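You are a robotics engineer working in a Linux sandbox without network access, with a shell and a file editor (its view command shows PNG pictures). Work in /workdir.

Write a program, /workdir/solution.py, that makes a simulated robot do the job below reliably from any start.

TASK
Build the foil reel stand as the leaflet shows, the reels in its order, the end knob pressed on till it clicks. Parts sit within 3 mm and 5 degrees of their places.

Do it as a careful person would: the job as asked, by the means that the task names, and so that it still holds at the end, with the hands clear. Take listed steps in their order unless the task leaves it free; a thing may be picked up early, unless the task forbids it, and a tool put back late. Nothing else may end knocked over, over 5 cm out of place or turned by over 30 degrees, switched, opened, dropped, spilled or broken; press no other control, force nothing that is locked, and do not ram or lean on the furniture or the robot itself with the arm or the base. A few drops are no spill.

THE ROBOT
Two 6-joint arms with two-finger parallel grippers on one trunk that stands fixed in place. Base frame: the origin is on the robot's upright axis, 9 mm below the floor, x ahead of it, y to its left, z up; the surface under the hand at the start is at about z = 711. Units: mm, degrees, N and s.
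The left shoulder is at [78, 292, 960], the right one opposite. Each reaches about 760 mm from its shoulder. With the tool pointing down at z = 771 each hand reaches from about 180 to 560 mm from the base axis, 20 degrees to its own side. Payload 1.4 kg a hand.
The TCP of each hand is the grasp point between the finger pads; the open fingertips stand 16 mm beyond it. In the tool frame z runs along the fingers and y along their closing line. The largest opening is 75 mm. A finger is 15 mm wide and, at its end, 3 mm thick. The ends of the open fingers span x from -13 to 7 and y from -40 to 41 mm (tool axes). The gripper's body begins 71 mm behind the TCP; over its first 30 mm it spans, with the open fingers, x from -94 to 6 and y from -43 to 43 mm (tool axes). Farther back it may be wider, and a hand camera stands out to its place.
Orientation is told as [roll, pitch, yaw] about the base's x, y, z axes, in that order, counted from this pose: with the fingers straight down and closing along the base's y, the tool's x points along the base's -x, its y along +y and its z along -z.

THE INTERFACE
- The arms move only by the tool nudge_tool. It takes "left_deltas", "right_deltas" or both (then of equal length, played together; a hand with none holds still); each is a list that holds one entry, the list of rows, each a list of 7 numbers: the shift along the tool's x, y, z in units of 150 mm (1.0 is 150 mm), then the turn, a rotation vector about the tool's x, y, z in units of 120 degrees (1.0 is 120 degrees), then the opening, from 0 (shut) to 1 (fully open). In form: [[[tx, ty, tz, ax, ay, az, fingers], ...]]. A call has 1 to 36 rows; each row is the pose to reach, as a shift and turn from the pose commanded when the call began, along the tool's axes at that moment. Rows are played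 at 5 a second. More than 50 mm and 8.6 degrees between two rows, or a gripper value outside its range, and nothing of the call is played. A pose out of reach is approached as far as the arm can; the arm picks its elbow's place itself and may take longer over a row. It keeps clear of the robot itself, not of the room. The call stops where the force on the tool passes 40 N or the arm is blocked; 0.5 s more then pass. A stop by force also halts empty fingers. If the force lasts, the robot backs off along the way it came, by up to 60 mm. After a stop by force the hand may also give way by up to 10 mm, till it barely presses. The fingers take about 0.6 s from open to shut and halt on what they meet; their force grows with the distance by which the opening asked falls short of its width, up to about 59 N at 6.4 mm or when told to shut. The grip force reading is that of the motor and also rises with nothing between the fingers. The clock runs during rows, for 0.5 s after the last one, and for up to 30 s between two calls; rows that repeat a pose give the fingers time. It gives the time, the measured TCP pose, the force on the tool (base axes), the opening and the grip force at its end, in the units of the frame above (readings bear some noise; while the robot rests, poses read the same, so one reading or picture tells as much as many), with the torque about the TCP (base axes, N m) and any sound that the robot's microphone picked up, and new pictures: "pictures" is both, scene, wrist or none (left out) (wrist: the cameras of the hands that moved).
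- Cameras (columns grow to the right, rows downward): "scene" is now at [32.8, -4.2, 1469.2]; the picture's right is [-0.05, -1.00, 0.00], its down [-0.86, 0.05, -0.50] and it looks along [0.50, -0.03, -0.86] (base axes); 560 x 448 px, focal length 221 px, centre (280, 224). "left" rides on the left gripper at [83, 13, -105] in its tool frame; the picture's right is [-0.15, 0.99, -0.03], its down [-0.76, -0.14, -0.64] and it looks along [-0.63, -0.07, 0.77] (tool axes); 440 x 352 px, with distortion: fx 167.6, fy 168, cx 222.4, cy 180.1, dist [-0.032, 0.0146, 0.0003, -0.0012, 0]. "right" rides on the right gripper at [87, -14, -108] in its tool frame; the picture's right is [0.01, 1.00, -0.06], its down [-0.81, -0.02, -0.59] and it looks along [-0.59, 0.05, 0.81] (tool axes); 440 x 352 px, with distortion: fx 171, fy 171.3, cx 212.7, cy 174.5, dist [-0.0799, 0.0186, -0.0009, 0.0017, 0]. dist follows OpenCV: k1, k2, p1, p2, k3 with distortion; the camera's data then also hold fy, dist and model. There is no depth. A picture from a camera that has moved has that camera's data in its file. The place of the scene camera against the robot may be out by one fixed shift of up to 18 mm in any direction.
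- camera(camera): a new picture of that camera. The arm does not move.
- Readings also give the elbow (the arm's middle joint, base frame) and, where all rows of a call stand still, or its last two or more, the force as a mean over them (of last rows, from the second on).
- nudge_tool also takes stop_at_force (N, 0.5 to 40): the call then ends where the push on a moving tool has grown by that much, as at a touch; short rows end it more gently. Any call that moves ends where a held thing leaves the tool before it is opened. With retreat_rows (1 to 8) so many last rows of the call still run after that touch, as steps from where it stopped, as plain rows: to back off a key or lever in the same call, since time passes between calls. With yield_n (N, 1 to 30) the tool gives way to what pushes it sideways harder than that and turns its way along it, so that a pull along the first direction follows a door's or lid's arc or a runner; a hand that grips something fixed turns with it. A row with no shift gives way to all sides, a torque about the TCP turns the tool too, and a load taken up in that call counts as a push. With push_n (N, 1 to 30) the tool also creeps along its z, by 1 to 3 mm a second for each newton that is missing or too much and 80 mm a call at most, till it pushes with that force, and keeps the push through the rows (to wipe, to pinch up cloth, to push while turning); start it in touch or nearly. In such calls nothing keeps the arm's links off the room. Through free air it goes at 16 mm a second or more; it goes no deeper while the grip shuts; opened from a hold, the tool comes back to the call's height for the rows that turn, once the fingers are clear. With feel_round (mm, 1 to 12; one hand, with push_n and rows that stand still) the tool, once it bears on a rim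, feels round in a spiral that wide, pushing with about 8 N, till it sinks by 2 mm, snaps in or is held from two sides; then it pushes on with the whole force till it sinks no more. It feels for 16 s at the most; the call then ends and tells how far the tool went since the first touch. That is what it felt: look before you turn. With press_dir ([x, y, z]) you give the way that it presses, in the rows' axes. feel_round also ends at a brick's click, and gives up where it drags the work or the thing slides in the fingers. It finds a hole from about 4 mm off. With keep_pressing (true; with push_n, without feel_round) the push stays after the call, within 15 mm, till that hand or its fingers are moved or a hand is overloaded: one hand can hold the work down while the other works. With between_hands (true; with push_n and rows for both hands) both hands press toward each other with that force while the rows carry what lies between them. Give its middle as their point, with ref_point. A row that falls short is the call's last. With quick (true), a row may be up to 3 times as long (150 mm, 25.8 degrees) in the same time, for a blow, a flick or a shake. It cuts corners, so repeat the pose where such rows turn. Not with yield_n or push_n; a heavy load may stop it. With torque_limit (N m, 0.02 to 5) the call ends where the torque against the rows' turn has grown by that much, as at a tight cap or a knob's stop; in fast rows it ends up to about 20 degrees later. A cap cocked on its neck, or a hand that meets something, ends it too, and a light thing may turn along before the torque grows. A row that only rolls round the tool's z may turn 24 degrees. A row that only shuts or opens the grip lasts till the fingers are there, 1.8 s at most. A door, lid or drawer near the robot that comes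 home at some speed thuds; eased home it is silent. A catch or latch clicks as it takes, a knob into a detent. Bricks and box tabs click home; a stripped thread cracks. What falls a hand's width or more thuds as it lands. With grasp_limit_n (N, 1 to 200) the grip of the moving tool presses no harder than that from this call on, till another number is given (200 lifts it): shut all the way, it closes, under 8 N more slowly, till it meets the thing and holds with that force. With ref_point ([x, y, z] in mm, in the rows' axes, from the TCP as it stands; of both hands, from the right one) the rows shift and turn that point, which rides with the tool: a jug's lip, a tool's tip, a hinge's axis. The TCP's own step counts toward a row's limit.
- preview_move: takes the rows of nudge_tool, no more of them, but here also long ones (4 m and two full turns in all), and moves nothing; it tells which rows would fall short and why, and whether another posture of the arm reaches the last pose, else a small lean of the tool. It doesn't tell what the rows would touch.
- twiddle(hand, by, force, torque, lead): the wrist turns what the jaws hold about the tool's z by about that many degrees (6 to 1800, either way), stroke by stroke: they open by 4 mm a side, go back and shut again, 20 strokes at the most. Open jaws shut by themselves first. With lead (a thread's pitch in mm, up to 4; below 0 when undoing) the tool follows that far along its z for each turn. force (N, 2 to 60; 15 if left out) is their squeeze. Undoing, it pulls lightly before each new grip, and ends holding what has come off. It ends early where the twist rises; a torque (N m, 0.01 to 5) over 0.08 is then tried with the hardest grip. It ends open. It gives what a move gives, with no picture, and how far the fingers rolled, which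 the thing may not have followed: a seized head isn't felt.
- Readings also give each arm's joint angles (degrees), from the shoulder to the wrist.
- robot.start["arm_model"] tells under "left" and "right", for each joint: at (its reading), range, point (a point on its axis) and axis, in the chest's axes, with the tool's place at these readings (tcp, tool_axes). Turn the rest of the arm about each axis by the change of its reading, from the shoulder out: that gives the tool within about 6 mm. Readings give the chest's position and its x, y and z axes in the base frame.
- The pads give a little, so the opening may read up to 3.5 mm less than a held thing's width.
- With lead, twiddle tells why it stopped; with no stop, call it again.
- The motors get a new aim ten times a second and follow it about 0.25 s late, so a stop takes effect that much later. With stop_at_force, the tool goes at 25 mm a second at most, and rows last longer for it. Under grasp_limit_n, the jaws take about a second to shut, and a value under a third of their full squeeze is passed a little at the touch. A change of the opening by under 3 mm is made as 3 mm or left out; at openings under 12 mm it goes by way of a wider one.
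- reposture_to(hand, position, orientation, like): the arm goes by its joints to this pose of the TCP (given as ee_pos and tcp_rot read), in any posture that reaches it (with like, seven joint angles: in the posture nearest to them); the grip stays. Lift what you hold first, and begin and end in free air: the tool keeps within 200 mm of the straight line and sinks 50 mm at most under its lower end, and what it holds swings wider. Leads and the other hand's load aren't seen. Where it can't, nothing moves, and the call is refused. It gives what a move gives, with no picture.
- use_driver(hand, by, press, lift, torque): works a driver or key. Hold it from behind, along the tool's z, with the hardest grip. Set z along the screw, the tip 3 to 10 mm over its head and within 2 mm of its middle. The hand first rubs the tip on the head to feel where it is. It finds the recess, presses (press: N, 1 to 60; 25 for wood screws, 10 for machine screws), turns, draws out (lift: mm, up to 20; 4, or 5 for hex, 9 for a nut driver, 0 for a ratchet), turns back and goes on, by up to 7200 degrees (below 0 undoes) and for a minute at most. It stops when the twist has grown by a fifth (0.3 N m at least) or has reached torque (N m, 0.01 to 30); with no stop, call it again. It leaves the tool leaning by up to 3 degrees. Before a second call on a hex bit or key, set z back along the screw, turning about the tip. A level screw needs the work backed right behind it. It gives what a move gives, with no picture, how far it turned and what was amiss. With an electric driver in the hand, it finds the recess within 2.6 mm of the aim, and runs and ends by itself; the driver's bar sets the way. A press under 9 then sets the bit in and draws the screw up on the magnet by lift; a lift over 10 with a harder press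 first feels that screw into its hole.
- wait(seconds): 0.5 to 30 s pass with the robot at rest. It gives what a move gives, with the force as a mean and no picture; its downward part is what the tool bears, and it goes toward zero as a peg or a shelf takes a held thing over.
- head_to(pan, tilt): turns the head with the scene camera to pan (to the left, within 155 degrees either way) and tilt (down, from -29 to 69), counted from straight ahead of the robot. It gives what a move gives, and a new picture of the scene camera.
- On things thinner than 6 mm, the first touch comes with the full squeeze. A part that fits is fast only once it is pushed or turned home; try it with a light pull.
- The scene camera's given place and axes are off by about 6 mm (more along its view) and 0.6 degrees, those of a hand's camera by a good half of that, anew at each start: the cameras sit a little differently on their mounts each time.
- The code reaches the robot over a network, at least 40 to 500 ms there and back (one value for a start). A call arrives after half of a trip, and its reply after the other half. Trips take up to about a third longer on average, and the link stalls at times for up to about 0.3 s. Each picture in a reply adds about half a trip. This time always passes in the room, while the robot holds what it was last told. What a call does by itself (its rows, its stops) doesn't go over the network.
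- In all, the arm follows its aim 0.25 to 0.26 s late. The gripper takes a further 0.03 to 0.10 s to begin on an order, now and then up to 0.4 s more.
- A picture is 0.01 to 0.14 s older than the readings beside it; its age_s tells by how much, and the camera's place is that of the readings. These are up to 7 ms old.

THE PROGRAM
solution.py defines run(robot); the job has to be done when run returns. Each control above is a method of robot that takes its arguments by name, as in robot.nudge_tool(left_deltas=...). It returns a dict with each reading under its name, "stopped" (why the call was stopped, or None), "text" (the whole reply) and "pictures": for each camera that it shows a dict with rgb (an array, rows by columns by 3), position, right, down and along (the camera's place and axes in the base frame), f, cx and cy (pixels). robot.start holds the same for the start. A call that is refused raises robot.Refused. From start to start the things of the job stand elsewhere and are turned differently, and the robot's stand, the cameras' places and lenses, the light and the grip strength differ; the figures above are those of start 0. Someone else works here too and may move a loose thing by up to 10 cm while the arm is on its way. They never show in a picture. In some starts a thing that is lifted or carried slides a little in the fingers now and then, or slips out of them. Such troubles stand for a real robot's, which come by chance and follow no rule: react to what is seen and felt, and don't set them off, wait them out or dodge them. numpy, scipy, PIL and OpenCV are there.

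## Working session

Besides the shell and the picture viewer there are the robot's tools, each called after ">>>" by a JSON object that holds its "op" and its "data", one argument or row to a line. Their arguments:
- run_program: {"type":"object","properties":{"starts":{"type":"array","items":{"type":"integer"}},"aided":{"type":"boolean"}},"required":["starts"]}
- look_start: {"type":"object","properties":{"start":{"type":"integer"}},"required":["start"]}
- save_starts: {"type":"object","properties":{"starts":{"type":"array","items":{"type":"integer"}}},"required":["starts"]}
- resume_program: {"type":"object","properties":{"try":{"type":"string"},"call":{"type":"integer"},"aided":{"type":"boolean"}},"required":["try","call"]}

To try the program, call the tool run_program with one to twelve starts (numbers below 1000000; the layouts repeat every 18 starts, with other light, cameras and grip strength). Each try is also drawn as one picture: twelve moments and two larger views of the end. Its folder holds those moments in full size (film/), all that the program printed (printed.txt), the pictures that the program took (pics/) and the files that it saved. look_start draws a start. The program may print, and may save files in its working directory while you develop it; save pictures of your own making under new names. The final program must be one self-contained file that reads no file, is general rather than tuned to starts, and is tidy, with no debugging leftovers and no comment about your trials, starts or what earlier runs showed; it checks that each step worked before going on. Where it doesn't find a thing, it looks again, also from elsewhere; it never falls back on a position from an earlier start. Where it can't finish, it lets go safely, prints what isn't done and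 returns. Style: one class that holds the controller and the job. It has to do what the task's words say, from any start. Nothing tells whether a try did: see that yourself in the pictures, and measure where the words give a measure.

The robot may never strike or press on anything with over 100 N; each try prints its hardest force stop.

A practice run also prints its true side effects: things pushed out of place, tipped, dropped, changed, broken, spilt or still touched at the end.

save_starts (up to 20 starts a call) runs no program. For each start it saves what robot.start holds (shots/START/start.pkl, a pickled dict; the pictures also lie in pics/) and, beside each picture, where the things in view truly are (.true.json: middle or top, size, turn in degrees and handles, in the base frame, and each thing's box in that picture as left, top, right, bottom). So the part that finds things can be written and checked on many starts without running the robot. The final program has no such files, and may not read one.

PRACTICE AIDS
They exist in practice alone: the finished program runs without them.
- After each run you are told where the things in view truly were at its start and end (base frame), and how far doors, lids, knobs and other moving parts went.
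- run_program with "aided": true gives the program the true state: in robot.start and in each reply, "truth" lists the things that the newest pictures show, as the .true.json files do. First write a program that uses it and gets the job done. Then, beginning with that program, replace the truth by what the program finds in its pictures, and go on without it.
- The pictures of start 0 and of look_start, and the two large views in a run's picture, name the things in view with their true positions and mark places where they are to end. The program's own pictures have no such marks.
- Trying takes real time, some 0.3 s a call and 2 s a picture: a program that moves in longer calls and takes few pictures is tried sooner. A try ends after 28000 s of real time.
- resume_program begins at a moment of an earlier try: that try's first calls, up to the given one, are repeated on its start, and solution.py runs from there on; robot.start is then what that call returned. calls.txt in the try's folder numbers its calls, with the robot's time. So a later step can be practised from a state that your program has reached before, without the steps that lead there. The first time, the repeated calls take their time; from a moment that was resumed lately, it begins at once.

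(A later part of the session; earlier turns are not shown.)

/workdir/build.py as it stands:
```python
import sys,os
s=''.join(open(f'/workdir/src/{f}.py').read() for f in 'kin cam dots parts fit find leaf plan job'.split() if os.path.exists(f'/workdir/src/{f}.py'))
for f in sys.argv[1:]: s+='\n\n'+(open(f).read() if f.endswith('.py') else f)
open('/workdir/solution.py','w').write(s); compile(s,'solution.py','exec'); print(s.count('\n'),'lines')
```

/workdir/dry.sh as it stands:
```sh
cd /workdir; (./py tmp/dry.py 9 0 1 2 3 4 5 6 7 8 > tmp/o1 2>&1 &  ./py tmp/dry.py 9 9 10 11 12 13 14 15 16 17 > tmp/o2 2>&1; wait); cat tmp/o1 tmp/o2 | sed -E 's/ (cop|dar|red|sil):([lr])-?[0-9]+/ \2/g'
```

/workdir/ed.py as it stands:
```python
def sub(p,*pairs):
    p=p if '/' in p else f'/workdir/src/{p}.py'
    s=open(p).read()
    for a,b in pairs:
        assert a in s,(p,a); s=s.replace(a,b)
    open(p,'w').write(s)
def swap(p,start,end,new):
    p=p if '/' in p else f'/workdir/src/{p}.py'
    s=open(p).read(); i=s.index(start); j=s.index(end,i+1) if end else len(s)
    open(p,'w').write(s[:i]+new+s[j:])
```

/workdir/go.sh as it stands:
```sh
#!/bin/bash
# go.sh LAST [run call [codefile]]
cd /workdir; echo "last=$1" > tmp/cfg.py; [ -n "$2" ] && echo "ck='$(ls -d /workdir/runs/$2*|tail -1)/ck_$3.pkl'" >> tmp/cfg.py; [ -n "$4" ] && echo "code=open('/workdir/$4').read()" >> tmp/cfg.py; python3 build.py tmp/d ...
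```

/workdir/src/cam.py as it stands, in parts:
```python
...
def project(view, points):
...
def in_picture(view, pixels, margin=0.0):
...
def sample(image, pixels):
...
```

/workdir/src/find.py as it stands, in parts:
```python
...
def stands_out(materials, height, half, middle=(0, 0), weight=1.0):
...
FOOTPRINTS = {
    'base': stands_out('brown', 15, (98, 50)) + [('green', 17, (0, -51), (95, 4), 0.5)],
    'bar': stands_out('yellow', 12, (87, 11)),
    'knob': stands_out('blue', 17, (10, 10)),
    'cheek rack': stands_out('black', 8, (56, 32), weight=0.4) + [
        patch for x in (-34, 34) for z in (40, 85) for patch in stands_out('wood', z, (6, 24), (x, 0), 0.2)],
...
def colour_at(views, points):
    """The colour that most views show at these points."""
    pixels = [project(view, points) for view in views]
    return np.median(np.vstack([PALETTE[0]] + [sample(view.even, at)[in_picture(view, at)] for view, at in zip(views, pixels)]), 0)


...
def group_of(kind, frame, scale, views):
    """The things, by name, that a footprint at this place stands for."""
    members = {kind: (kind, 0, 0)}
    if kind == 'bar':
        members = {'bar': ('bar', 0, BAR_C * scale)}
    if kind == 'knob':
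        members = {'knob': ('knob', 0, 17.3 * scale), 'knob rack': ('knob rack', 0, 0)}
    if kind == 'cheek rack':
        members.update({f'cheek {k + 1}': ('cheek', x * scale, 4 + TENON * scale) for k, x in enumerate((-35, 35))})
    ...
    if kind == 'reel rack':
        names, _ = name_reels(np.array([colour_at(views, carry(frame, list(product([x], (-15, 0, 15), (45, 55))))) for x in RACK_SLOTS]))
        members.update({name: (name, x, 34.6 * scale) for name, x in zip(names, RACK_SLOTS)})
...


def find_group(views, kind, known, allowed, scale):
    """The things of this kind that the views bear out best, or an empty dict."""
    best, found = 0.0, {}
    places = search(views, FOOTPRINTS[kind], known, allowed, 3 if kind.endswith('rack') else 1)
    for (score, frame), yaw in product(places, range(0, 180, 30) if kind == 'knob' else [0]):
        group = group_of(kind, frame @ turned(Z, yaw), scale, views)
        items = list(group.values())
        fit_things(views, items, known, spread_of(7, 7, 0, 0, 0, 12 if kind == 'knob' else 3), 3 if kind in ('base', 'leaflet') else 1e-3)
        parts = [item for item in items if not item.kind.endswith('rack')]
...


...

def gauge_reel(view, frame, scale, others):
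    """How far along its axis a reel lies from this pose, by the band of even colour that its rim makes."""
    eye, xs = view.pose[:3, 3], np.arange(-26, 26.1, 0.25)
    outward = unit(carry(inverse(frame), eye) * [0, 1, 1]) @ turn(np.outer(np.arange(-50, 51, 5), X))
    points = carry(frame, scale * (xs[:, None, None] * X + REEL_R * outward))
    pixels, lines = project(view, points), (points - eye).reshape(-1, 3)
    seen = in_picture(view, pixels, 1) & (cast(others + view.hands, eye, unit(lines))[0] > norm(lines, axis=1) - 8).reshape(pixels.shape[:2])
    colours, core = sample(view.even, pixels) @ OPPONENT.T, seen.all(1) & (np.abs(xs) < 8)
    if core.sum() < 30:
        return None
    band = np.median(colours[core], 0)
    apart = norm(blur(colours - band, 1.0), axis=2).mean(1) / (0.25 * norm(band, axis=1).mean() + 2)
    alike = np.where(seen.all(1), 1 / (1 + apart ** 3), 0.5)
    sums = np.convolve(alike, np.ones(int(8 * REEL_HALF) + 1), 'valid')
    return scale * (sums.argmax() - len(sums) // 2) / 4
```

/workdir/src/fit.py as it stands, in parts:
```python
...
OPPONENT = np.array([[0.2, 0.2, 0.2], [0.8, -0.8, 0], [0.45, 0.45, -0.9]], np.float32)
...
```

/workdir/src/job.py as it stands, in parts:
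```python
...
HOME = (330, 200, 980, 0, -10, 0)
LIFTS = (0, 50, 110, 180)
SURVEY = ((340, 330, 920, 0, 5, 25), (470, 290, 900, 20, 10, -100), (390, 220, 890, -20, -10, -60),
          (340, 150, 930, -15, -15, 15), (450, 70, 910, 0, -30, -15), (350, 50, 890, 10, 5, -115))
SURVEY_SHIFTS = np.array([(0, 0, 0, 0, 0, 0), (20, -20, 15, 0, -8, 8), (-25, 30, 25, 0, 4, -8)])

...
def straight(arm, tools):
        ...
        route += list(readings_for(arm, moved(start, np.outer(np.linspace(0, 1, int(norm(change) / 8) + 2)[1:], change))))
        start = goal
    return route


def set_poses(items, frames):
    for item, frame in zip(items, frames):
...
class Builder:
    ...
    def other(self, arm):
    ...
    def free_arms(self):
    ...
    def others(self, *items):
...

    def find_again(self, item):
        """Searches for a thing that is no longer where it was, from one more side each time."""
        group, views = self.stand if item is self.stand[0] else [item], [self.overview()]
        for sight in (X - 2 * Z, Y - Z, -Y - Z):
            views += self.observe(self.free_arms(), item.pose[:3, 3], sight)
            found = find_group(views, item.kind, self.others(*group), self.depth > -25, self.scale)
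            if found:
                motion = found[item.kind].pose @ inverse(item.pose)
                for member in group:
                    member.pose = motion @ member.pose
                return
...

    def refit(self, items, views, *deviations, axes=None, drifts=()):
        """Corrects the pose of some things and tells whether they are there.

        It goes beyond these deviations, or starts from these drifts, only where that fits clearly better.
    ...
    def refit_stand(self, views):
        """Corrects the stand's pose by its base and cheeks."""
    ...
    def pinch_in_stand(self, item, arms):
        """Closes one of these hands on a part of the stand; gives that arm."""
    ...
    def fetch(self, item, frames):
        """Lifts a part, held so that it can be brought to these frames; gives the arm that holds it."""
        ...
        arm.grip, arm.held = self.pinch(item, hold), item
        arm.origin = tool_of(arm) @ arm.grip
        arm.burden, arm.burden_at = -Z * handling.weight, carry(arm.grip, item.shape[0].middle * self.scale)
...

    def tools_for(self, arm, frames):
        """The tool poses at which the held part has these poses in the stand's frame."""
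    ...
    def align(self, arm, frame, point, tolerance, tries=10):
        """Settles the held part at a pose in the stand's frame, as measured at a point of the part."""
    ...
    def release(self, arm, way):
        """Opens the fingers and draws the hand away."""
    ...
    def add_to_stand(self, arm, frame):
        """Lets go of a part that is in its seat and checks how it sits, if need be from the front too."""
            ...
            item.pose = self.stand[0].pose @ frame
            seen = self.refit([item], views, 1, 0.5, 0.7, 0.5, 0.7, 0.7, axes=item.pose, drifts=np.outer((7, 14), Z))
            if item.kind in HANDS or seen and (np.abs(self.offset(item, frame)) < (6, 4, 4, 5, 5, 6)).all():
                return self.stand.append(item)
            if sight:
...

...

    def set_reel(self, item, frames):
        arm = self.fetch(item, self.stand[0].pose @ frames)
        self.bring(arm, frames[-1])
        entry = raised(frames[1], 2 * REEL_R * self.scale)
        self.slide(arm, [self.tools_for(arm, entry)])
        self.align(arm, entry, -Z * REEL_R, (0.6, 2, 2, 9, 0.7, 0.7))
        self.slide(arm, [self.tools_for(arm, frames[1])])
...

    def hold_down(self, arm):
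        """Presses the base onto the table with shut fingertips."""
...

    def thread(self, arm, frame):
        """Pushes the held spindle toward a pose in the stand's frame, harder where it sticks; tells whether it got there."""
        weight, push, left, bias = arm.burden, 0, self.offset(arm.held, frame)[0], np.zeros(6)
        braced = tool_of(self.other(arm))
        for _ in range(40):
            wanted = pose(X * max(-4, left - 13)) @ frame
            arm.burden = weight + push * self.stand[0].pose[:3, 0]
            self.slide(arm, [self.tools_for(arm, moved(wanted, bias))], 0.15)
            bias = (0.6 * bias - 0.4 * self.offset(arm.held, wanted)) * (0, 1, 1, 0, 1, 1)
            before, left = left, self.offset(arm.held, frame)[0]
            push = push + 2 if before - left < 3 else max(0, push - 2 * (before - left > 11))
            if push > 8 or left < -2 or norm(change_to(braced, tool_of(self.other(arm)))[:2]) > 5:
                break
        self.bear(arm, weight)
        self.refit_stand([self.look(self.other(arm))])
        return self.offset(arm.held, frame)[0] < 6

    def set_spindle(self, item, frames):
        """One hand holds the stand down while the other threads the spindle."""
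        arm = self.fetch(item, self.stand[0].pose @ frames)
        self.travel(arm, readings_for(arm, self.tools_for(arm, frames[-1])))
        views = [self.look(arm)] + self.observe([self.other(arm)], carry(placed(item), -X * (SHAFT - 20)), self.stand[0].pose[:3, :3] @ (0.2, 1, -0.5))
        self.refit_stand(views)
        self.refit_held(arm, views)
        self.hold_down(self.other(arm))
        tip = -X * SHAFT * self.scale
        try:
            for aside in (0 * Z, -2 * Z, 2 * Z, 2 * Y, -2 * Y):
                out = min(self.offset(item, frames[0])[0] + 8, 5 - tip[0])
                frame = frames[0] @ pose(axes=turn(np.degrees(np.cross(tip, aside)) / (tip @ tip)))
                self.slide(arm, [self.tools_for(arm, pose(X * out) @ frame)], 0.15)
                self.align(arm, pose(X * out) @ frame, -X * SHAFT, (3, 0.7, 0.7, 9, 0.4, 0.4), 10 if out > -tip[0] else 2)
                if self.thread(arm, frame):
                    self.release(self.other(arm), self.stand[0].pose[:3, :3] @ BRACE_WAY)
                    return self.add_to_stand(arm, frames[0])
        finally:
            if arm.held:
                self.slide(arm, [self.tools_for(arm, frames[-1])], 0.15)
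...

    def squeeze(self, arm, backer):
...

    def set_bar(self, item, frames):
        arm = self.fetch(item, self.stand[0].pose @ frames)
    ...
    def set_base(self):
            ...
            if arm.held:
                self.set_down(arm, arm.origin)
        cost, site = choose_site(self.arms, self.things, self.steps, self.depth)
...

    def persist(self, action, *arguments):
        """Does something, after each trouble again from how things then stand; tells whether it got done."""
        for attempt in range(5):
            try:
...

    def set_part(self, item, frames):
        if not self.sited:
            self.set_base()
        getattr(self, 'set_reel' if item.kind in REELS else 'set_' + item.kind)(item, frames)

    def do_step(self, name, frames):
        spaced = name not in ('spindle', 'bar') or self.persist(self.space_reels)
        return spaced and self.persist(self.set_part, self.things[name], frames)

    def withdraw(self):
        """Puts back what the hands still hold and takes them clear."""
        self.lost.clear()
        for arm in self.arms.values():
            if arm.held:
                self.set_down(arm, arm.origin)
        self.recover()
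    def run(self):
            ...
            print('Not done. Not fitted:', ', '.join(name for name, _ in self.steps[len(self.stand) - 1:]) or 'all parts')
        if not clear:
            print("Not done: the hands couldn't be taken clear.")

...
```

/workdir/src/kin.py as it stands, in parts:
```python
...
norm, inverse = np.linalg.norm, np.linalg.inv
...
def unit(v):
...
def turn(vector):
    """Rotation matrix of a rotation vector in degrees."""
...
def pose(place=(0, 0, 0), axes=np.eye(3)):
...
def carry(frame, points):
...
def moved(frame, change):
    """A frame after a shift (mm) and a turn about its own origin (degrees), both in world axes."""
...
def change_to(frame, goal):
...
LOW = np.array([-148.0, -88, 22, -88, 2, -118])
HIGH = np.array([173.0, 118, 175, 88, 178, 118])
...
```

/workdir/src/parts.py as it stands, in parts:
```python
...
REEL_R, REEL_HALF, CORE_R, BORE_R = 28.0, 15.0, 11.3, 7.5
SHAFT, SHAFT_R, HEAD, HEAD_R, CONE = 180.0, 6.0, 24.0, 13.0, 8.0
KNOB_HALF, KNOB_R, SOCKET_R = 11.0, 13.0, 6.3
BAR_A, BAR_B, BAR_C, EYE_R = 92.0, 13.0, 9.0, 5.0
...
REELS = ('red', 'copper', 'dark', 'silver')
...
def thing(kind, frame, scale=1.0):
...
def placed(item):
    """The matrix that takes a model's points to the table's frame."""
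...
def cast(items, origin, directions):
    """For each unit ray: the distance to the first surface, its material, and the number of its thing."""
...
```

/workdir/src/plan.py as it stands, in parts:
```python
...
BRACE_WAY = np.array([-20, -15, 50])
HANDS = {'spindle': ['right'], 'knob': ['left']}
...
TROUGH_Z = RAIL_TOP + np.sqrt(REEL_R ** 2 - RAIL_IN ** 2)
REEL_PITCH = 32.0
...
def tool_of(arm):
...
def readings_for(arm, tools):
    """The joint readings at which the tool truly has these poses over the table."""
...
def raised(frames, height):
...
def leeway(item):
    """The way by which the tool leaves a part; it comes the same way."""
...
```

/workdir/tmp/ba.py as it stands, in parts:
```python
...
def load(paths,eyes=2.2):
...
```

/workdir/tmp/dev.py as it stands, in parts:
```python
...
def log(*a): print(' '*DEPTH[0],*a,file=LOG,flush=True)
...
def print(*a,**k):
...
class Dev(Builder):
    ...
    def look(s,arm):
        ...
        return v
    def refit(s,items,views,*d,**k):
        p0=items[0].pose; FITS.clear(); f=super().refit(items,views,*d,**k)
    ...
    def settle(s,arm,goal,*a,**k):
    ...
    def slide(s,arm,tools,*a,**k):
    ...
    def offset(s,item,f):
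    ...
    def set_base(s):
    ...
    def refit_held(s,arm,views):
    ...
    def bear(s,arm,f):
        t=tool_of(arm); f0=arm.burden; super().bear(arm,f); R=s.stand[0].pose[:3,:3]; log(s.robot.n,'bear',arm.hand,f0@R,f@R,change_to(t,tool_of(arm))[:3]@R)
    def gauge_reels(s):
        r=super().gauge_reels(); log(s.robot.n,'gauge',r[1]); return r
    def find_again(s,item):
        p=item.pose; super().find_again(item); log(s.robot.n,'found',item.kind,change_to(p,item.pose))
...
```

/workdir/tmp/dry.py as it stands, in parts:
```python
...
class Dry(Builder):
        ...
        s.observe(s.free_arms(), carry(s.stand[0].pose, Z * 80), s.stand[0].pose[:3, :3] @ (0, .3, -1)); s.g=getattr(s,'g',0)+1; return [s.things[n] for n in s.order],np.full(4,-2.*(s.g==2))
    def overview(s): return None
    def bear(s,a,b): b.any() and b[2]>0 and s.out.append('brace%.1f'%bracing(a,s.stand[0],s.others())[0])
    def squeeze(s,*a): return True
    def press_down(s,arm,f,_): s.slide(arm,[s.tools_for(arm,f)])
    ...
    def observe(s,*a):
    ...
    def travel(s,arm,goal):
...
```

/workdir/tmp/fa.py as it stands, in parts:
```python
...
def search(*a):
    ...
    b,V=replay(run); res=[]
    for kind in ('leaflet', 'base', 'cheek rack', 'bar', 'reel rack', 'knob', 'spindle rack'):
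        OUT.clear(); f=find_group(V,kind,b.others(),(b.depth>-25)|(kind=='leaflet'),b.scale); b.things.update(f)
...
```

```bash
cd /workdir && cat > tmp/e.py <<'E'
from ed import *
swap('find','def gauge_reel',None,'''def gauge_reel(view, frame, scale, others):
    """How far along its axis a reel lies from this pose, by the two edges of its rim; None if that is hidden."""
    eye, xs = view.pose[:3, 3], np.arange(-27, 27.1, 0.25)
    outward = unit(carry(inverse(frame), eye) * [0, 1, 1]) @ turn(np.outer(np.arange(-50, 51, 5), X))
    points = carry(frame, scale * (xs[:, None, None] * X + REEL_R * outward))
    pixels, lines = project(view, points), (points - eye)[np.abs(xs) < 8].reshape(-1, 3)
    if not in_picture(view, pixels, 1).all() or (cast(others + view.hands, eye, unit(lines))[0] < norm(lines, axis=1) - 8).mean() > 0.25:
        return None
    colours = np.sqrt(sample(view.even, pixels)) @ OPPONENT.T
    steps = np.pad(np.median(norm(colours[4:] - colours[:-4], axis=2), 1), 2)
    shifts = xs[np.abs(xs) < 11]
    edges, inside = (np.interp([shifts - half, shifts + half], xs, steps) for half in (REEL_HALF, REEL_HALF - 2.5))
    return scale * shifts[(edges / (inside + 3 * np.median(steps))).prod(0).argmax()]
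''')
sub('find',("list(product([x], (-15, 0, 15), (45, 55)))","[(x, y, z) for y, z in ((-20, 54), (-10, 61), (0, 62), (10, 61), (20, 54))]"),
('''    """The colour that most views show at these points."""
''','''    """The colour that most views from above show at these points."""
    views = [view for view in views if unit(view.pose[:3, 3] - points[0])[2] > 0.6]
'''),
("    'knob': stands_out('blue', 17, (10, 10)),\n","""    **{name: stands_out(name, 35, (16, 16)) for name in REELS},
    **dict.fromkeys(('knob', 'knob rack'), stands_out('blue', 17, (10, 10))),
    'spindle': stands_out('black', 15, (10, 10), (12, 0), 0.7) + stands_out('steel', 10, (85, 4), (-90, 0)),
"""),
("""    members = {kind: (kind, 0, 0)}
    if kind == 'bar':
        members = {'bar': ('bar', 0, BAR_C * scale)}
    if kind == 'knob':
        members = {'knob': ('knob', 0, 17.3 * scale), 'knob rack': ('knob rack', 0, 0)}
""","""    if not kind.endswith('rack'):
        height = {'bar': BAR_C, 'knob': KNOB_R, 'spindle': HEAD_R}.get(kind, REEL_R * (kind in REELS))
        return {kind: thing(kind, frame @ pose(Z * height * scale, turn(-2.3 * Y * (kind == 'spindle'))), scale)}
    members = {kind: (kind, 0, 0)}
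    if kind == 'knob rack':
        members['knob'] = ('knob', 0, 17.3 * scale)
"""),
("""    places = search(views, FOOTPRINTS[kind], known, allowed, 3 if kind.endswith('rack') else 1)
    for (score, frame), yaw in product(places, range(0, 180, 30) if kind == 'knob' else [0]):
""","""    small = kind in (*REELS, 'knob', 'knob rack')
    places = search(views, FOOTPRINTS[kind], known, allowed, 3 if kind.endswith('rack') and not small else 1)
    for (score, frame), yaw in product(places, range(0, 180, 30) if small else [0]):
"""),("12 if kind == 'knob' else 3","12 if small else 3"))
sub('job',("'reel rack', 'knob', 'spindle rack'","'reel rack', 'knob rack', 'spindle rack'"),
("""        start = goal
    return route
""","""        start = goal
    if (route < LOW - 3).any() or (route > HIGH + 3).any():
        raise RuntimeError(f"the {arm.hand} arm doesn't reach that far")
    return route
"""),("arm.origin = tool_of","item.origin = tool_of"),("arm.origin)","arm.held.origin)"),
("""            seen = self.refit([item], views, 1, 0.5, 0.7, 0.5, 0.7, 0.7, axes=item.pose, drifts=np.outer((7, 14), Z))
            if item.kind in HANDS or seen and (np.abs(self.offset(item, frame)) < (6, 4, 4, 5, 5, 6)).all():
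""","""            if item.kind in ('spindle', 'knob'):
                seen = self.refit([item], views, 1.5, 0.3, 0.3, 0, 0.1, 0.1, axes=item.pose)
            else:
                seen = self.refit([item], views, 1, 0.5, 0.7, 0.5, 0.7, 0.7, axes=item.pose, drifts=np.outer((7, 14), Z))
            if seen and (np.abs(self.offset(item, frame)) < (10, 4, 4, 5, 5, 6)).all():
"""))
swap('job','    def find_again','    def refit(','''    def find_again(self, item):
        """Searches for a thing that is no longer where it was, from one more side each time; first where it was taken from."""
        group, views, before = self.stand if item is self.stand[0] else [item], [self.overview()], item.pose
        for sight in (X - 2 * Z, Y - Z, -Y - Z):
            views += self.observe(self.free_arms(), before[:3, 3] * [1, 1, 0] + 30 * Z, sight)
            if hasattr(item, 'origin') and len(group) == 1:
                item.pose = item.origin
                if self.refit([item], views, 2, 2, 0.3, 0, 0, 2):
                    return
                item.pose = before
            found = item.kind in FOOTPRINTS and find_group(views, item.kind, self.others(*group), self.depth > -25, self.scale)
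            if found:
                return set_poses(group, [found[item.kind].pose @ inverse(before) @ member.pose for member in group])
        raise RuntimeError(f'the {item.kind} was not found')

''')
swap('job','    def thread(','    def squeeze','''    def thread(self, arm, frame):
        """Pushes the held spindle toward a pose in the stand's frame; once it is in the first hole, harder where it sticks."""
        weight, push, left, bias = arm.burden, 0, self.offset(arm.held, frame)[0], np.zeros(6)
        braced = tool_of(self.other(arm))
        for _ in range(40):
            entering = left > (SHAFT - 12) * self.scale
            wanted = pose(X * max(-4, left - (11 if entering else 13)) + ENTRY * entering) @ frame
            arm.burden = weight + push * self.stand[0].pose[:3, 0]
            self.slide(arm, [self.tools_for(arm, moved(wanted, bias))], 0.15)
            bias = (0.6 * bias - 0.4 * self.offset(arm.held, wanted)) * (0, 1, 1, 0, 1, 1)
            before, left = left, self.offset(arm.held, frame)[0]
            push = push + 2 if before - left < 3 else max(0, push - 2 * (before - left > 11))
            if push > (0 if entering else 8) or left < -2 or norm(change_to(braced, tool_of(self.other(arm)))[:2]) > 5:
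                break
        self.bear(arm, weight)

    def set_spindle(self, item, frames):
        """One hand holds the stand down while the other threads the spindle, aiming a little elsewhere each time it sticks."""
        arm = self.fetch(item, self.stand[0].pose @ frames)
        helper, length = self.other(arm), SHAFT * self.scale
        self.travel(arm, readings_for(arm, self.tools_for(arm, frames[-1])))
        views = [self.look(arm)] + self.observe([helper], carry(placed(item), -X * (SHAFT - 20)), self.stand[0].pose[:3, :3] @ (0.2, 1, -0.4))
        self.refit_stand(views)
        self.refit_held(arm, views)
        self.hold_down(helper)
        try:
            for aside in (0 * Z, 1.5 * Z, -2 * Z, 3 * Z, 2.5 * Y, -2.5 * Y):
                out = min(self.offset(item, frames[0])[0] + 12, length + 5)
                frame = frames[0] @ pose(axes=turn(np.degrees(np.cross(aside, X)) / length))
                start = pose(X * out + ENTRY * (out > length)) @ frame
                self.slide(arm, [self.tools_for(arm, start)], 0.15)
                if aside.any() and out > length:
                    self.refit_held(arm, [self.look(arm), self.look(helper)])
                self.align(arm, start, -X * SHAFT, (3, 0.7, 0.7, 9, 0.4, 0.4), 10 if out > length else 2)
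                self.thread(arm, frame)
                self.refit_stand([self.look(helper)])
                if norm(self.offset(item, frames[0])[:3]) < 8:
                    self.release(helper, self.stand[0].pose[:3, :3] @ BRACE_WAY)
                    return self.add_to_stand(arm, frames[0])
        finally:
            if arm.held:
                self.slide(arm, [self.tools_for(arm, frames[-1])], 0.15)
        raise RuntimeError('the spindle does not go through')

''')
swap('job','    def gauge_reels','    def set_bar','''    def gauge_reels(self, places):
        """How far each of some reels, given by name, lies from its place along the stand, as seen from above."""
        base = self.stand[0]
        for aside in (0.3, 0, 0.6):
            for view in self.observe(self.free_arms(), carry(base.pose, Z * (TROUGH_Z + REEL_R)), base.pose[:3, :3] @ (0, aside, -1)):
                self.refit_stand([view])
                middles = self.scale * np.clip(list(places.values()), -3 * REEL_HALF, 3 * REEL_HALF)
                axis = raised(base.pose, self.scale * (TROUGH_Z + 0.5))
                shifts = [gauge_reel(view, axis @ pose(X * x), self.scale, self.stand[1:3]) for x in middles]
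                if None not in shifts:
                    found = (middles + shifts) * GLARE
                    set_poses([self.things[name] for name in places], axis @ pose(np.outer(found, X)))
                    return {name: x - self.scale * places[name] for name, x in zip(places, found)}
        raise RuntimeError("the reels can't be seen")

    def slide_reel(self, reel, distance):
        """Moves a reel along the stand, pushing harder while it sticks."""
        arm, along = self.pinch_in_stand(reel, self.free_arms()), self.stand[0].pose[:3, 0]
        goal = pose(distance * along) @ tool_of(arm)
        if abs(distance) > 3.5:
            self.slide(arm, [pose(-np.sign(distance) * along) @ goal], 0.06)
        for push in np.arange(0, 2.5, 0.3):
            left = change_to(tool_of(arm) @ arm.grip, goal @ arm.grip)[:3] @ along
            if abs(left) < 0.55:
                break
            arm.burden = -push * np.sign(left) * along
            self.settle(arm, goal, arm.grip[:3, 3], (0.4, 1.3, 1.5, 3, 2, 2), self.stand[0].pose, 1)
        self.release(arm, leeway(reel))

    def space_reels(self, places, allowed):
        """Slides the reels that were jostled or dragged along back to these places, given by name from left to right."""
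        for slack in (0, 0.2, 0.4, 0.6, 0.8, 1.0):
            errors = self.gauge_reels(places)
            if max(map(abs, errors.values())) < allowed + slack:
                return errors
            for sign in (-1, 1):
                for name in list(places)[::sign]:
                    if sign * errors[name] > allowed - 0.3:
                        self.slide_reel(self.things[name], -errors[name])
        raise RuntimeError('the reels do not stay in their places')

''')
swap('job','    def set_part','    def withdraw','''    def set_part(self, item, frames):
        if not self.sited:
            self.set_base()
        if item.kind == self.order[1] and len(self.free_arms()) == 2:
            neighbours = {name: dict(self.steps)[name][0, 0, 3] / self.scale for name in self.order if name != item.kind}
            self.space_reels(neighbours, 1.8)
        getattr(self, 'set_reel' if item.kind in REELS else 'set_' + item.kind)(item, frames)

    def do_step(self, name, frames):
        if name in ('spindle', 'bar'):
            places = dict(zip(self.order, (np.arange(4) - 1.5) * REEL_PITCH))
            self.spaced = self.persist(self.space_reels, places, 1.4 if name == 'bar' else 2.0, attempts=2)
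        return self.persist(self.set_part, self.things[name], frames)

''')
sub('job',("def persist(self, action, *arguments):","def persist(self, action, *arguments, attempts=5):"),("for attempt in range(5):","for attempt in range(attempts):"),
("        if not clear:\n","        elif not self.spaced:\n            print(\"Not done: the reels aren't evenly spaced.\")\n        if not clear:\n"),
("""    def set_reel(self, item, frames):
        arm = self.fetch(item, self.stand[0].pose @ frames)
""","""    def set_reel(self, item, frames):
        \"\"\"Lowers a reel beside its place and slides it there; the last one goes midway between its neighbours.\"\"\"
        if item.kind == self.order[1]:
            frames = pose(X * np.mean([self.offset(self.things[name], frames[0])[0] for name in self.order[::2]])) @ frames
        arm = self.fetch(item, self.stand[0].pose @ frames)
"""),
("LIFTS = (0, 50, 110, 180)\n","LIFTS = (0, 50, 110, 180)\nENTRY = 1.3 * Z  # The spindle enters the first hole this far above where it comes to rest.\nGLARE = 1.015  # The light cheeks make the row of reels look shorter by this factor.\n"))
sub('tmp/dev.py',("""    def gauge_reels(s):
        r=super().gauge_reels(); log(s.robot.n,'gauge',r[1]); return r""","""    def gauge_reels(s,p):
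        r=super().gauge_reels(p); log(s.robot.n,'gauge',np.array(list(r.values()))); return r"""))
swap('tmp/dry.py',"    def gauge_reels","    def overview","""    def gauge_reels(s,p):
        s.observe(s.free_arms(), carry(s.stand[0].pose, Z * 80), s.stand[0].pose[:3, :3] @ (0, .3, -1)); s.g=getattr(s,'g',0)+1; return dict.fromkeys(p,-2.*(s.g==3))
""")
E
./py tmp/e.py; ./go.sh 99; ./py tmp/dry.py 9 10 & ./py tmp/fa.py 036_start47 036_start39 ; wait
cat > end.py <<'E'
from lib import *
import re
for d in sorted(glob.glob('runs/'+sys.argv[1]+'*')):
    TR=pickle.load(open(d+'/truth.pkl','rb'))
    if not TR: continue
    L=TR[max(TR)]; B=[t for t in L if 'base' in t['name']][0]; s=max(B['size'])/210 if 'size' in B else 1
    ck=pickle.load(open(max(glob.glob(d+'/ck_*.pkl'),key=os.path.getmtime),'rb')); s=ck['scale']; C=[np.array(t['centre']) for t in L if 'cheek' in t['name']]; R=ck['things']['base'].pose[:3,:3]; x=unit((C[0]-C[-1])*[1,1,0]); x=x*np.sign(x@R[:,0]); R=np.c_[x,np.cross(Z,x),Z]
    W={**{n+' foil reel':(32*k-48,54) for k,n in enumerate(ck['order'])},'steel spindle':(3.5,55.5),'blue end knob':(-93.5,55.5),'top bar':(0,107)}; P={t['name']:(np.array(t['centre'])-B['centre'])@R+Z*15*s for t in L}
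    E=[P[n]-s*np.array([x,0,z]) if n in P else Z*99 for n,(x,z) in W.items()]
    print(d[-2:],''.join(n[0] for n in ck['order']),*['%.1f'%e[0] if norm(e[1:])<2 else str(e.round(0)) for e in E],'OK' if norm(E,axis=1).max()<3.3 else 'BAD')
E
./py end.py 036
```

```text
1987 lines
47 S85 l91 / S65 b93 / S42 c86 c96 / S44 b97 / S30 |m1.0 r88 c73 d74 s76 / S69 k49 / S73 s75 rscd 0.72
10 540,60,-89 bas:r-40e bas:r-30 bas:r-25e(3) che:l-35 che:l-25 cop:l-10 dar:l10 red:l-20 sil:l-20 spi:r22(3) brace1.6 kno:l-38 spi:r-38(3) dar:r-10(4) red:l-20 sil:l-20 cop:l-10 bar:r-15 bar:l-42 | 184 calls 442s cpu 20
39 S90 l90 / S55 b97 / S43 c90 c98 / S40 b96 / S54 |m1.0 r87 c67 d78 s81 / S63 k56 / S78 s77 rscd 0.69
38 rscd -0.3 0.6 -0.6 1.3 1.6 -2.1 0.0 OK
39 rscd -0.0 0.6 0.3 -1.0 2.6 -1.5 [-0. -2.  1.] OKTraceback (most recent call last):
  File "/workdir/end.py", line 8, in <module>
    W={**{n+' foil reel':(32*k-48,54) for k,n in enumerate(ck['order'])},'steel spindle':(3.5,55.5),'blue end knob':(-93.5,55.5),'top bar':(0,107)}; P={t['name']:(np.array(t['centre'])-B['centre'])@R+Z*15*s for t in L}
                                                           ~~^^^^^^^^^
KeyError: 'order'
```

```bash
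cd /workdir && ls && wc -l src/*.py && cat go.sh && cat tmp/cfg.py && cat end.py
```

```text
build.py
dry.sh
ed.py
end.py
go.sh
lg
lib.py
mont.py
par
pics
py
rc.py
runs
shots
sm
solution.py
src
start0
th
tmp
tr.py
vw.py
    73 src/cam.py
   182 src/dots.py
   181 src/find.py
   118 src/fit.py
   776 src/job.py
   120 src/kin.py
   159 src/parts.py
   281 src/plan.py
  1890 total
#!/bin/bash
# go.sh LAST [run call [codefile]]
cd /workdir; echo "last=$1" > tmp/cfg.py; [ -n "$2" ] && echo "ck='$(ls -d /workdir/runs/$2*|tail -1)/ck_$3.pkl'" >> tmp/cfg.py; [ -n "$4" ] && echo "code=open('/workdir/$4').read()" >> tmp/cfg.py; python3 build.py tmp/dev.py; python3 -m pyflakes solution.py 2>/dev/null | head
last=99
from lib import *
import re
for d in sorted(glob.glob('runs/'+sys.argv[1]+'*')):
    TR=pickle.load(open(d+'/truth.pkl','rb'))
    if not TR: continue
    L=TR[max(TR)]; B=[t for t in L if 'base' in t['name']][0]; s=max(B['size'])/210 if 'size' in B else 1
    ck=pickle.load(open(max(glob.glob(d+'/ck_*.pkl'),key=os.path.getmtime),'rb')); s=ck['scale']; C=[np.array(t['centre']) for t in L if 'cheek' in t['name']]; R=ck['things']['base'].pose[:3,:3]; x=unit((C[0]-C[-1])*[1,1,0]); x=x*np.sign(x@R[:,0]); R=np.c_[x,np.cross(Z,x),Z]
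    W={**{n+' foil reel':(32*k-48,54) for k,n in enumerate(ck['order'])},'steel spindle':(3.5,55.5),'blue end knob':(-93.5,55.5),'top bar':(0,107)}; P={t['name']:(np.array(t['centre'])-B['centre'])@R+Z*15*s for t in L}
    E=[P[n]-s*np.array([x,0,z]) if n in P else Z*99 for n,(x,z) in W.items()]
    print(d[-2:],''.join(n[0] for n in ck['order']),*['%.1f'%e[0] if norm(e[1:])<2 else str(e.round(0)) for e in E],'OK' if norm(E,axis=1).max()<3.3 else 'BAD')
```

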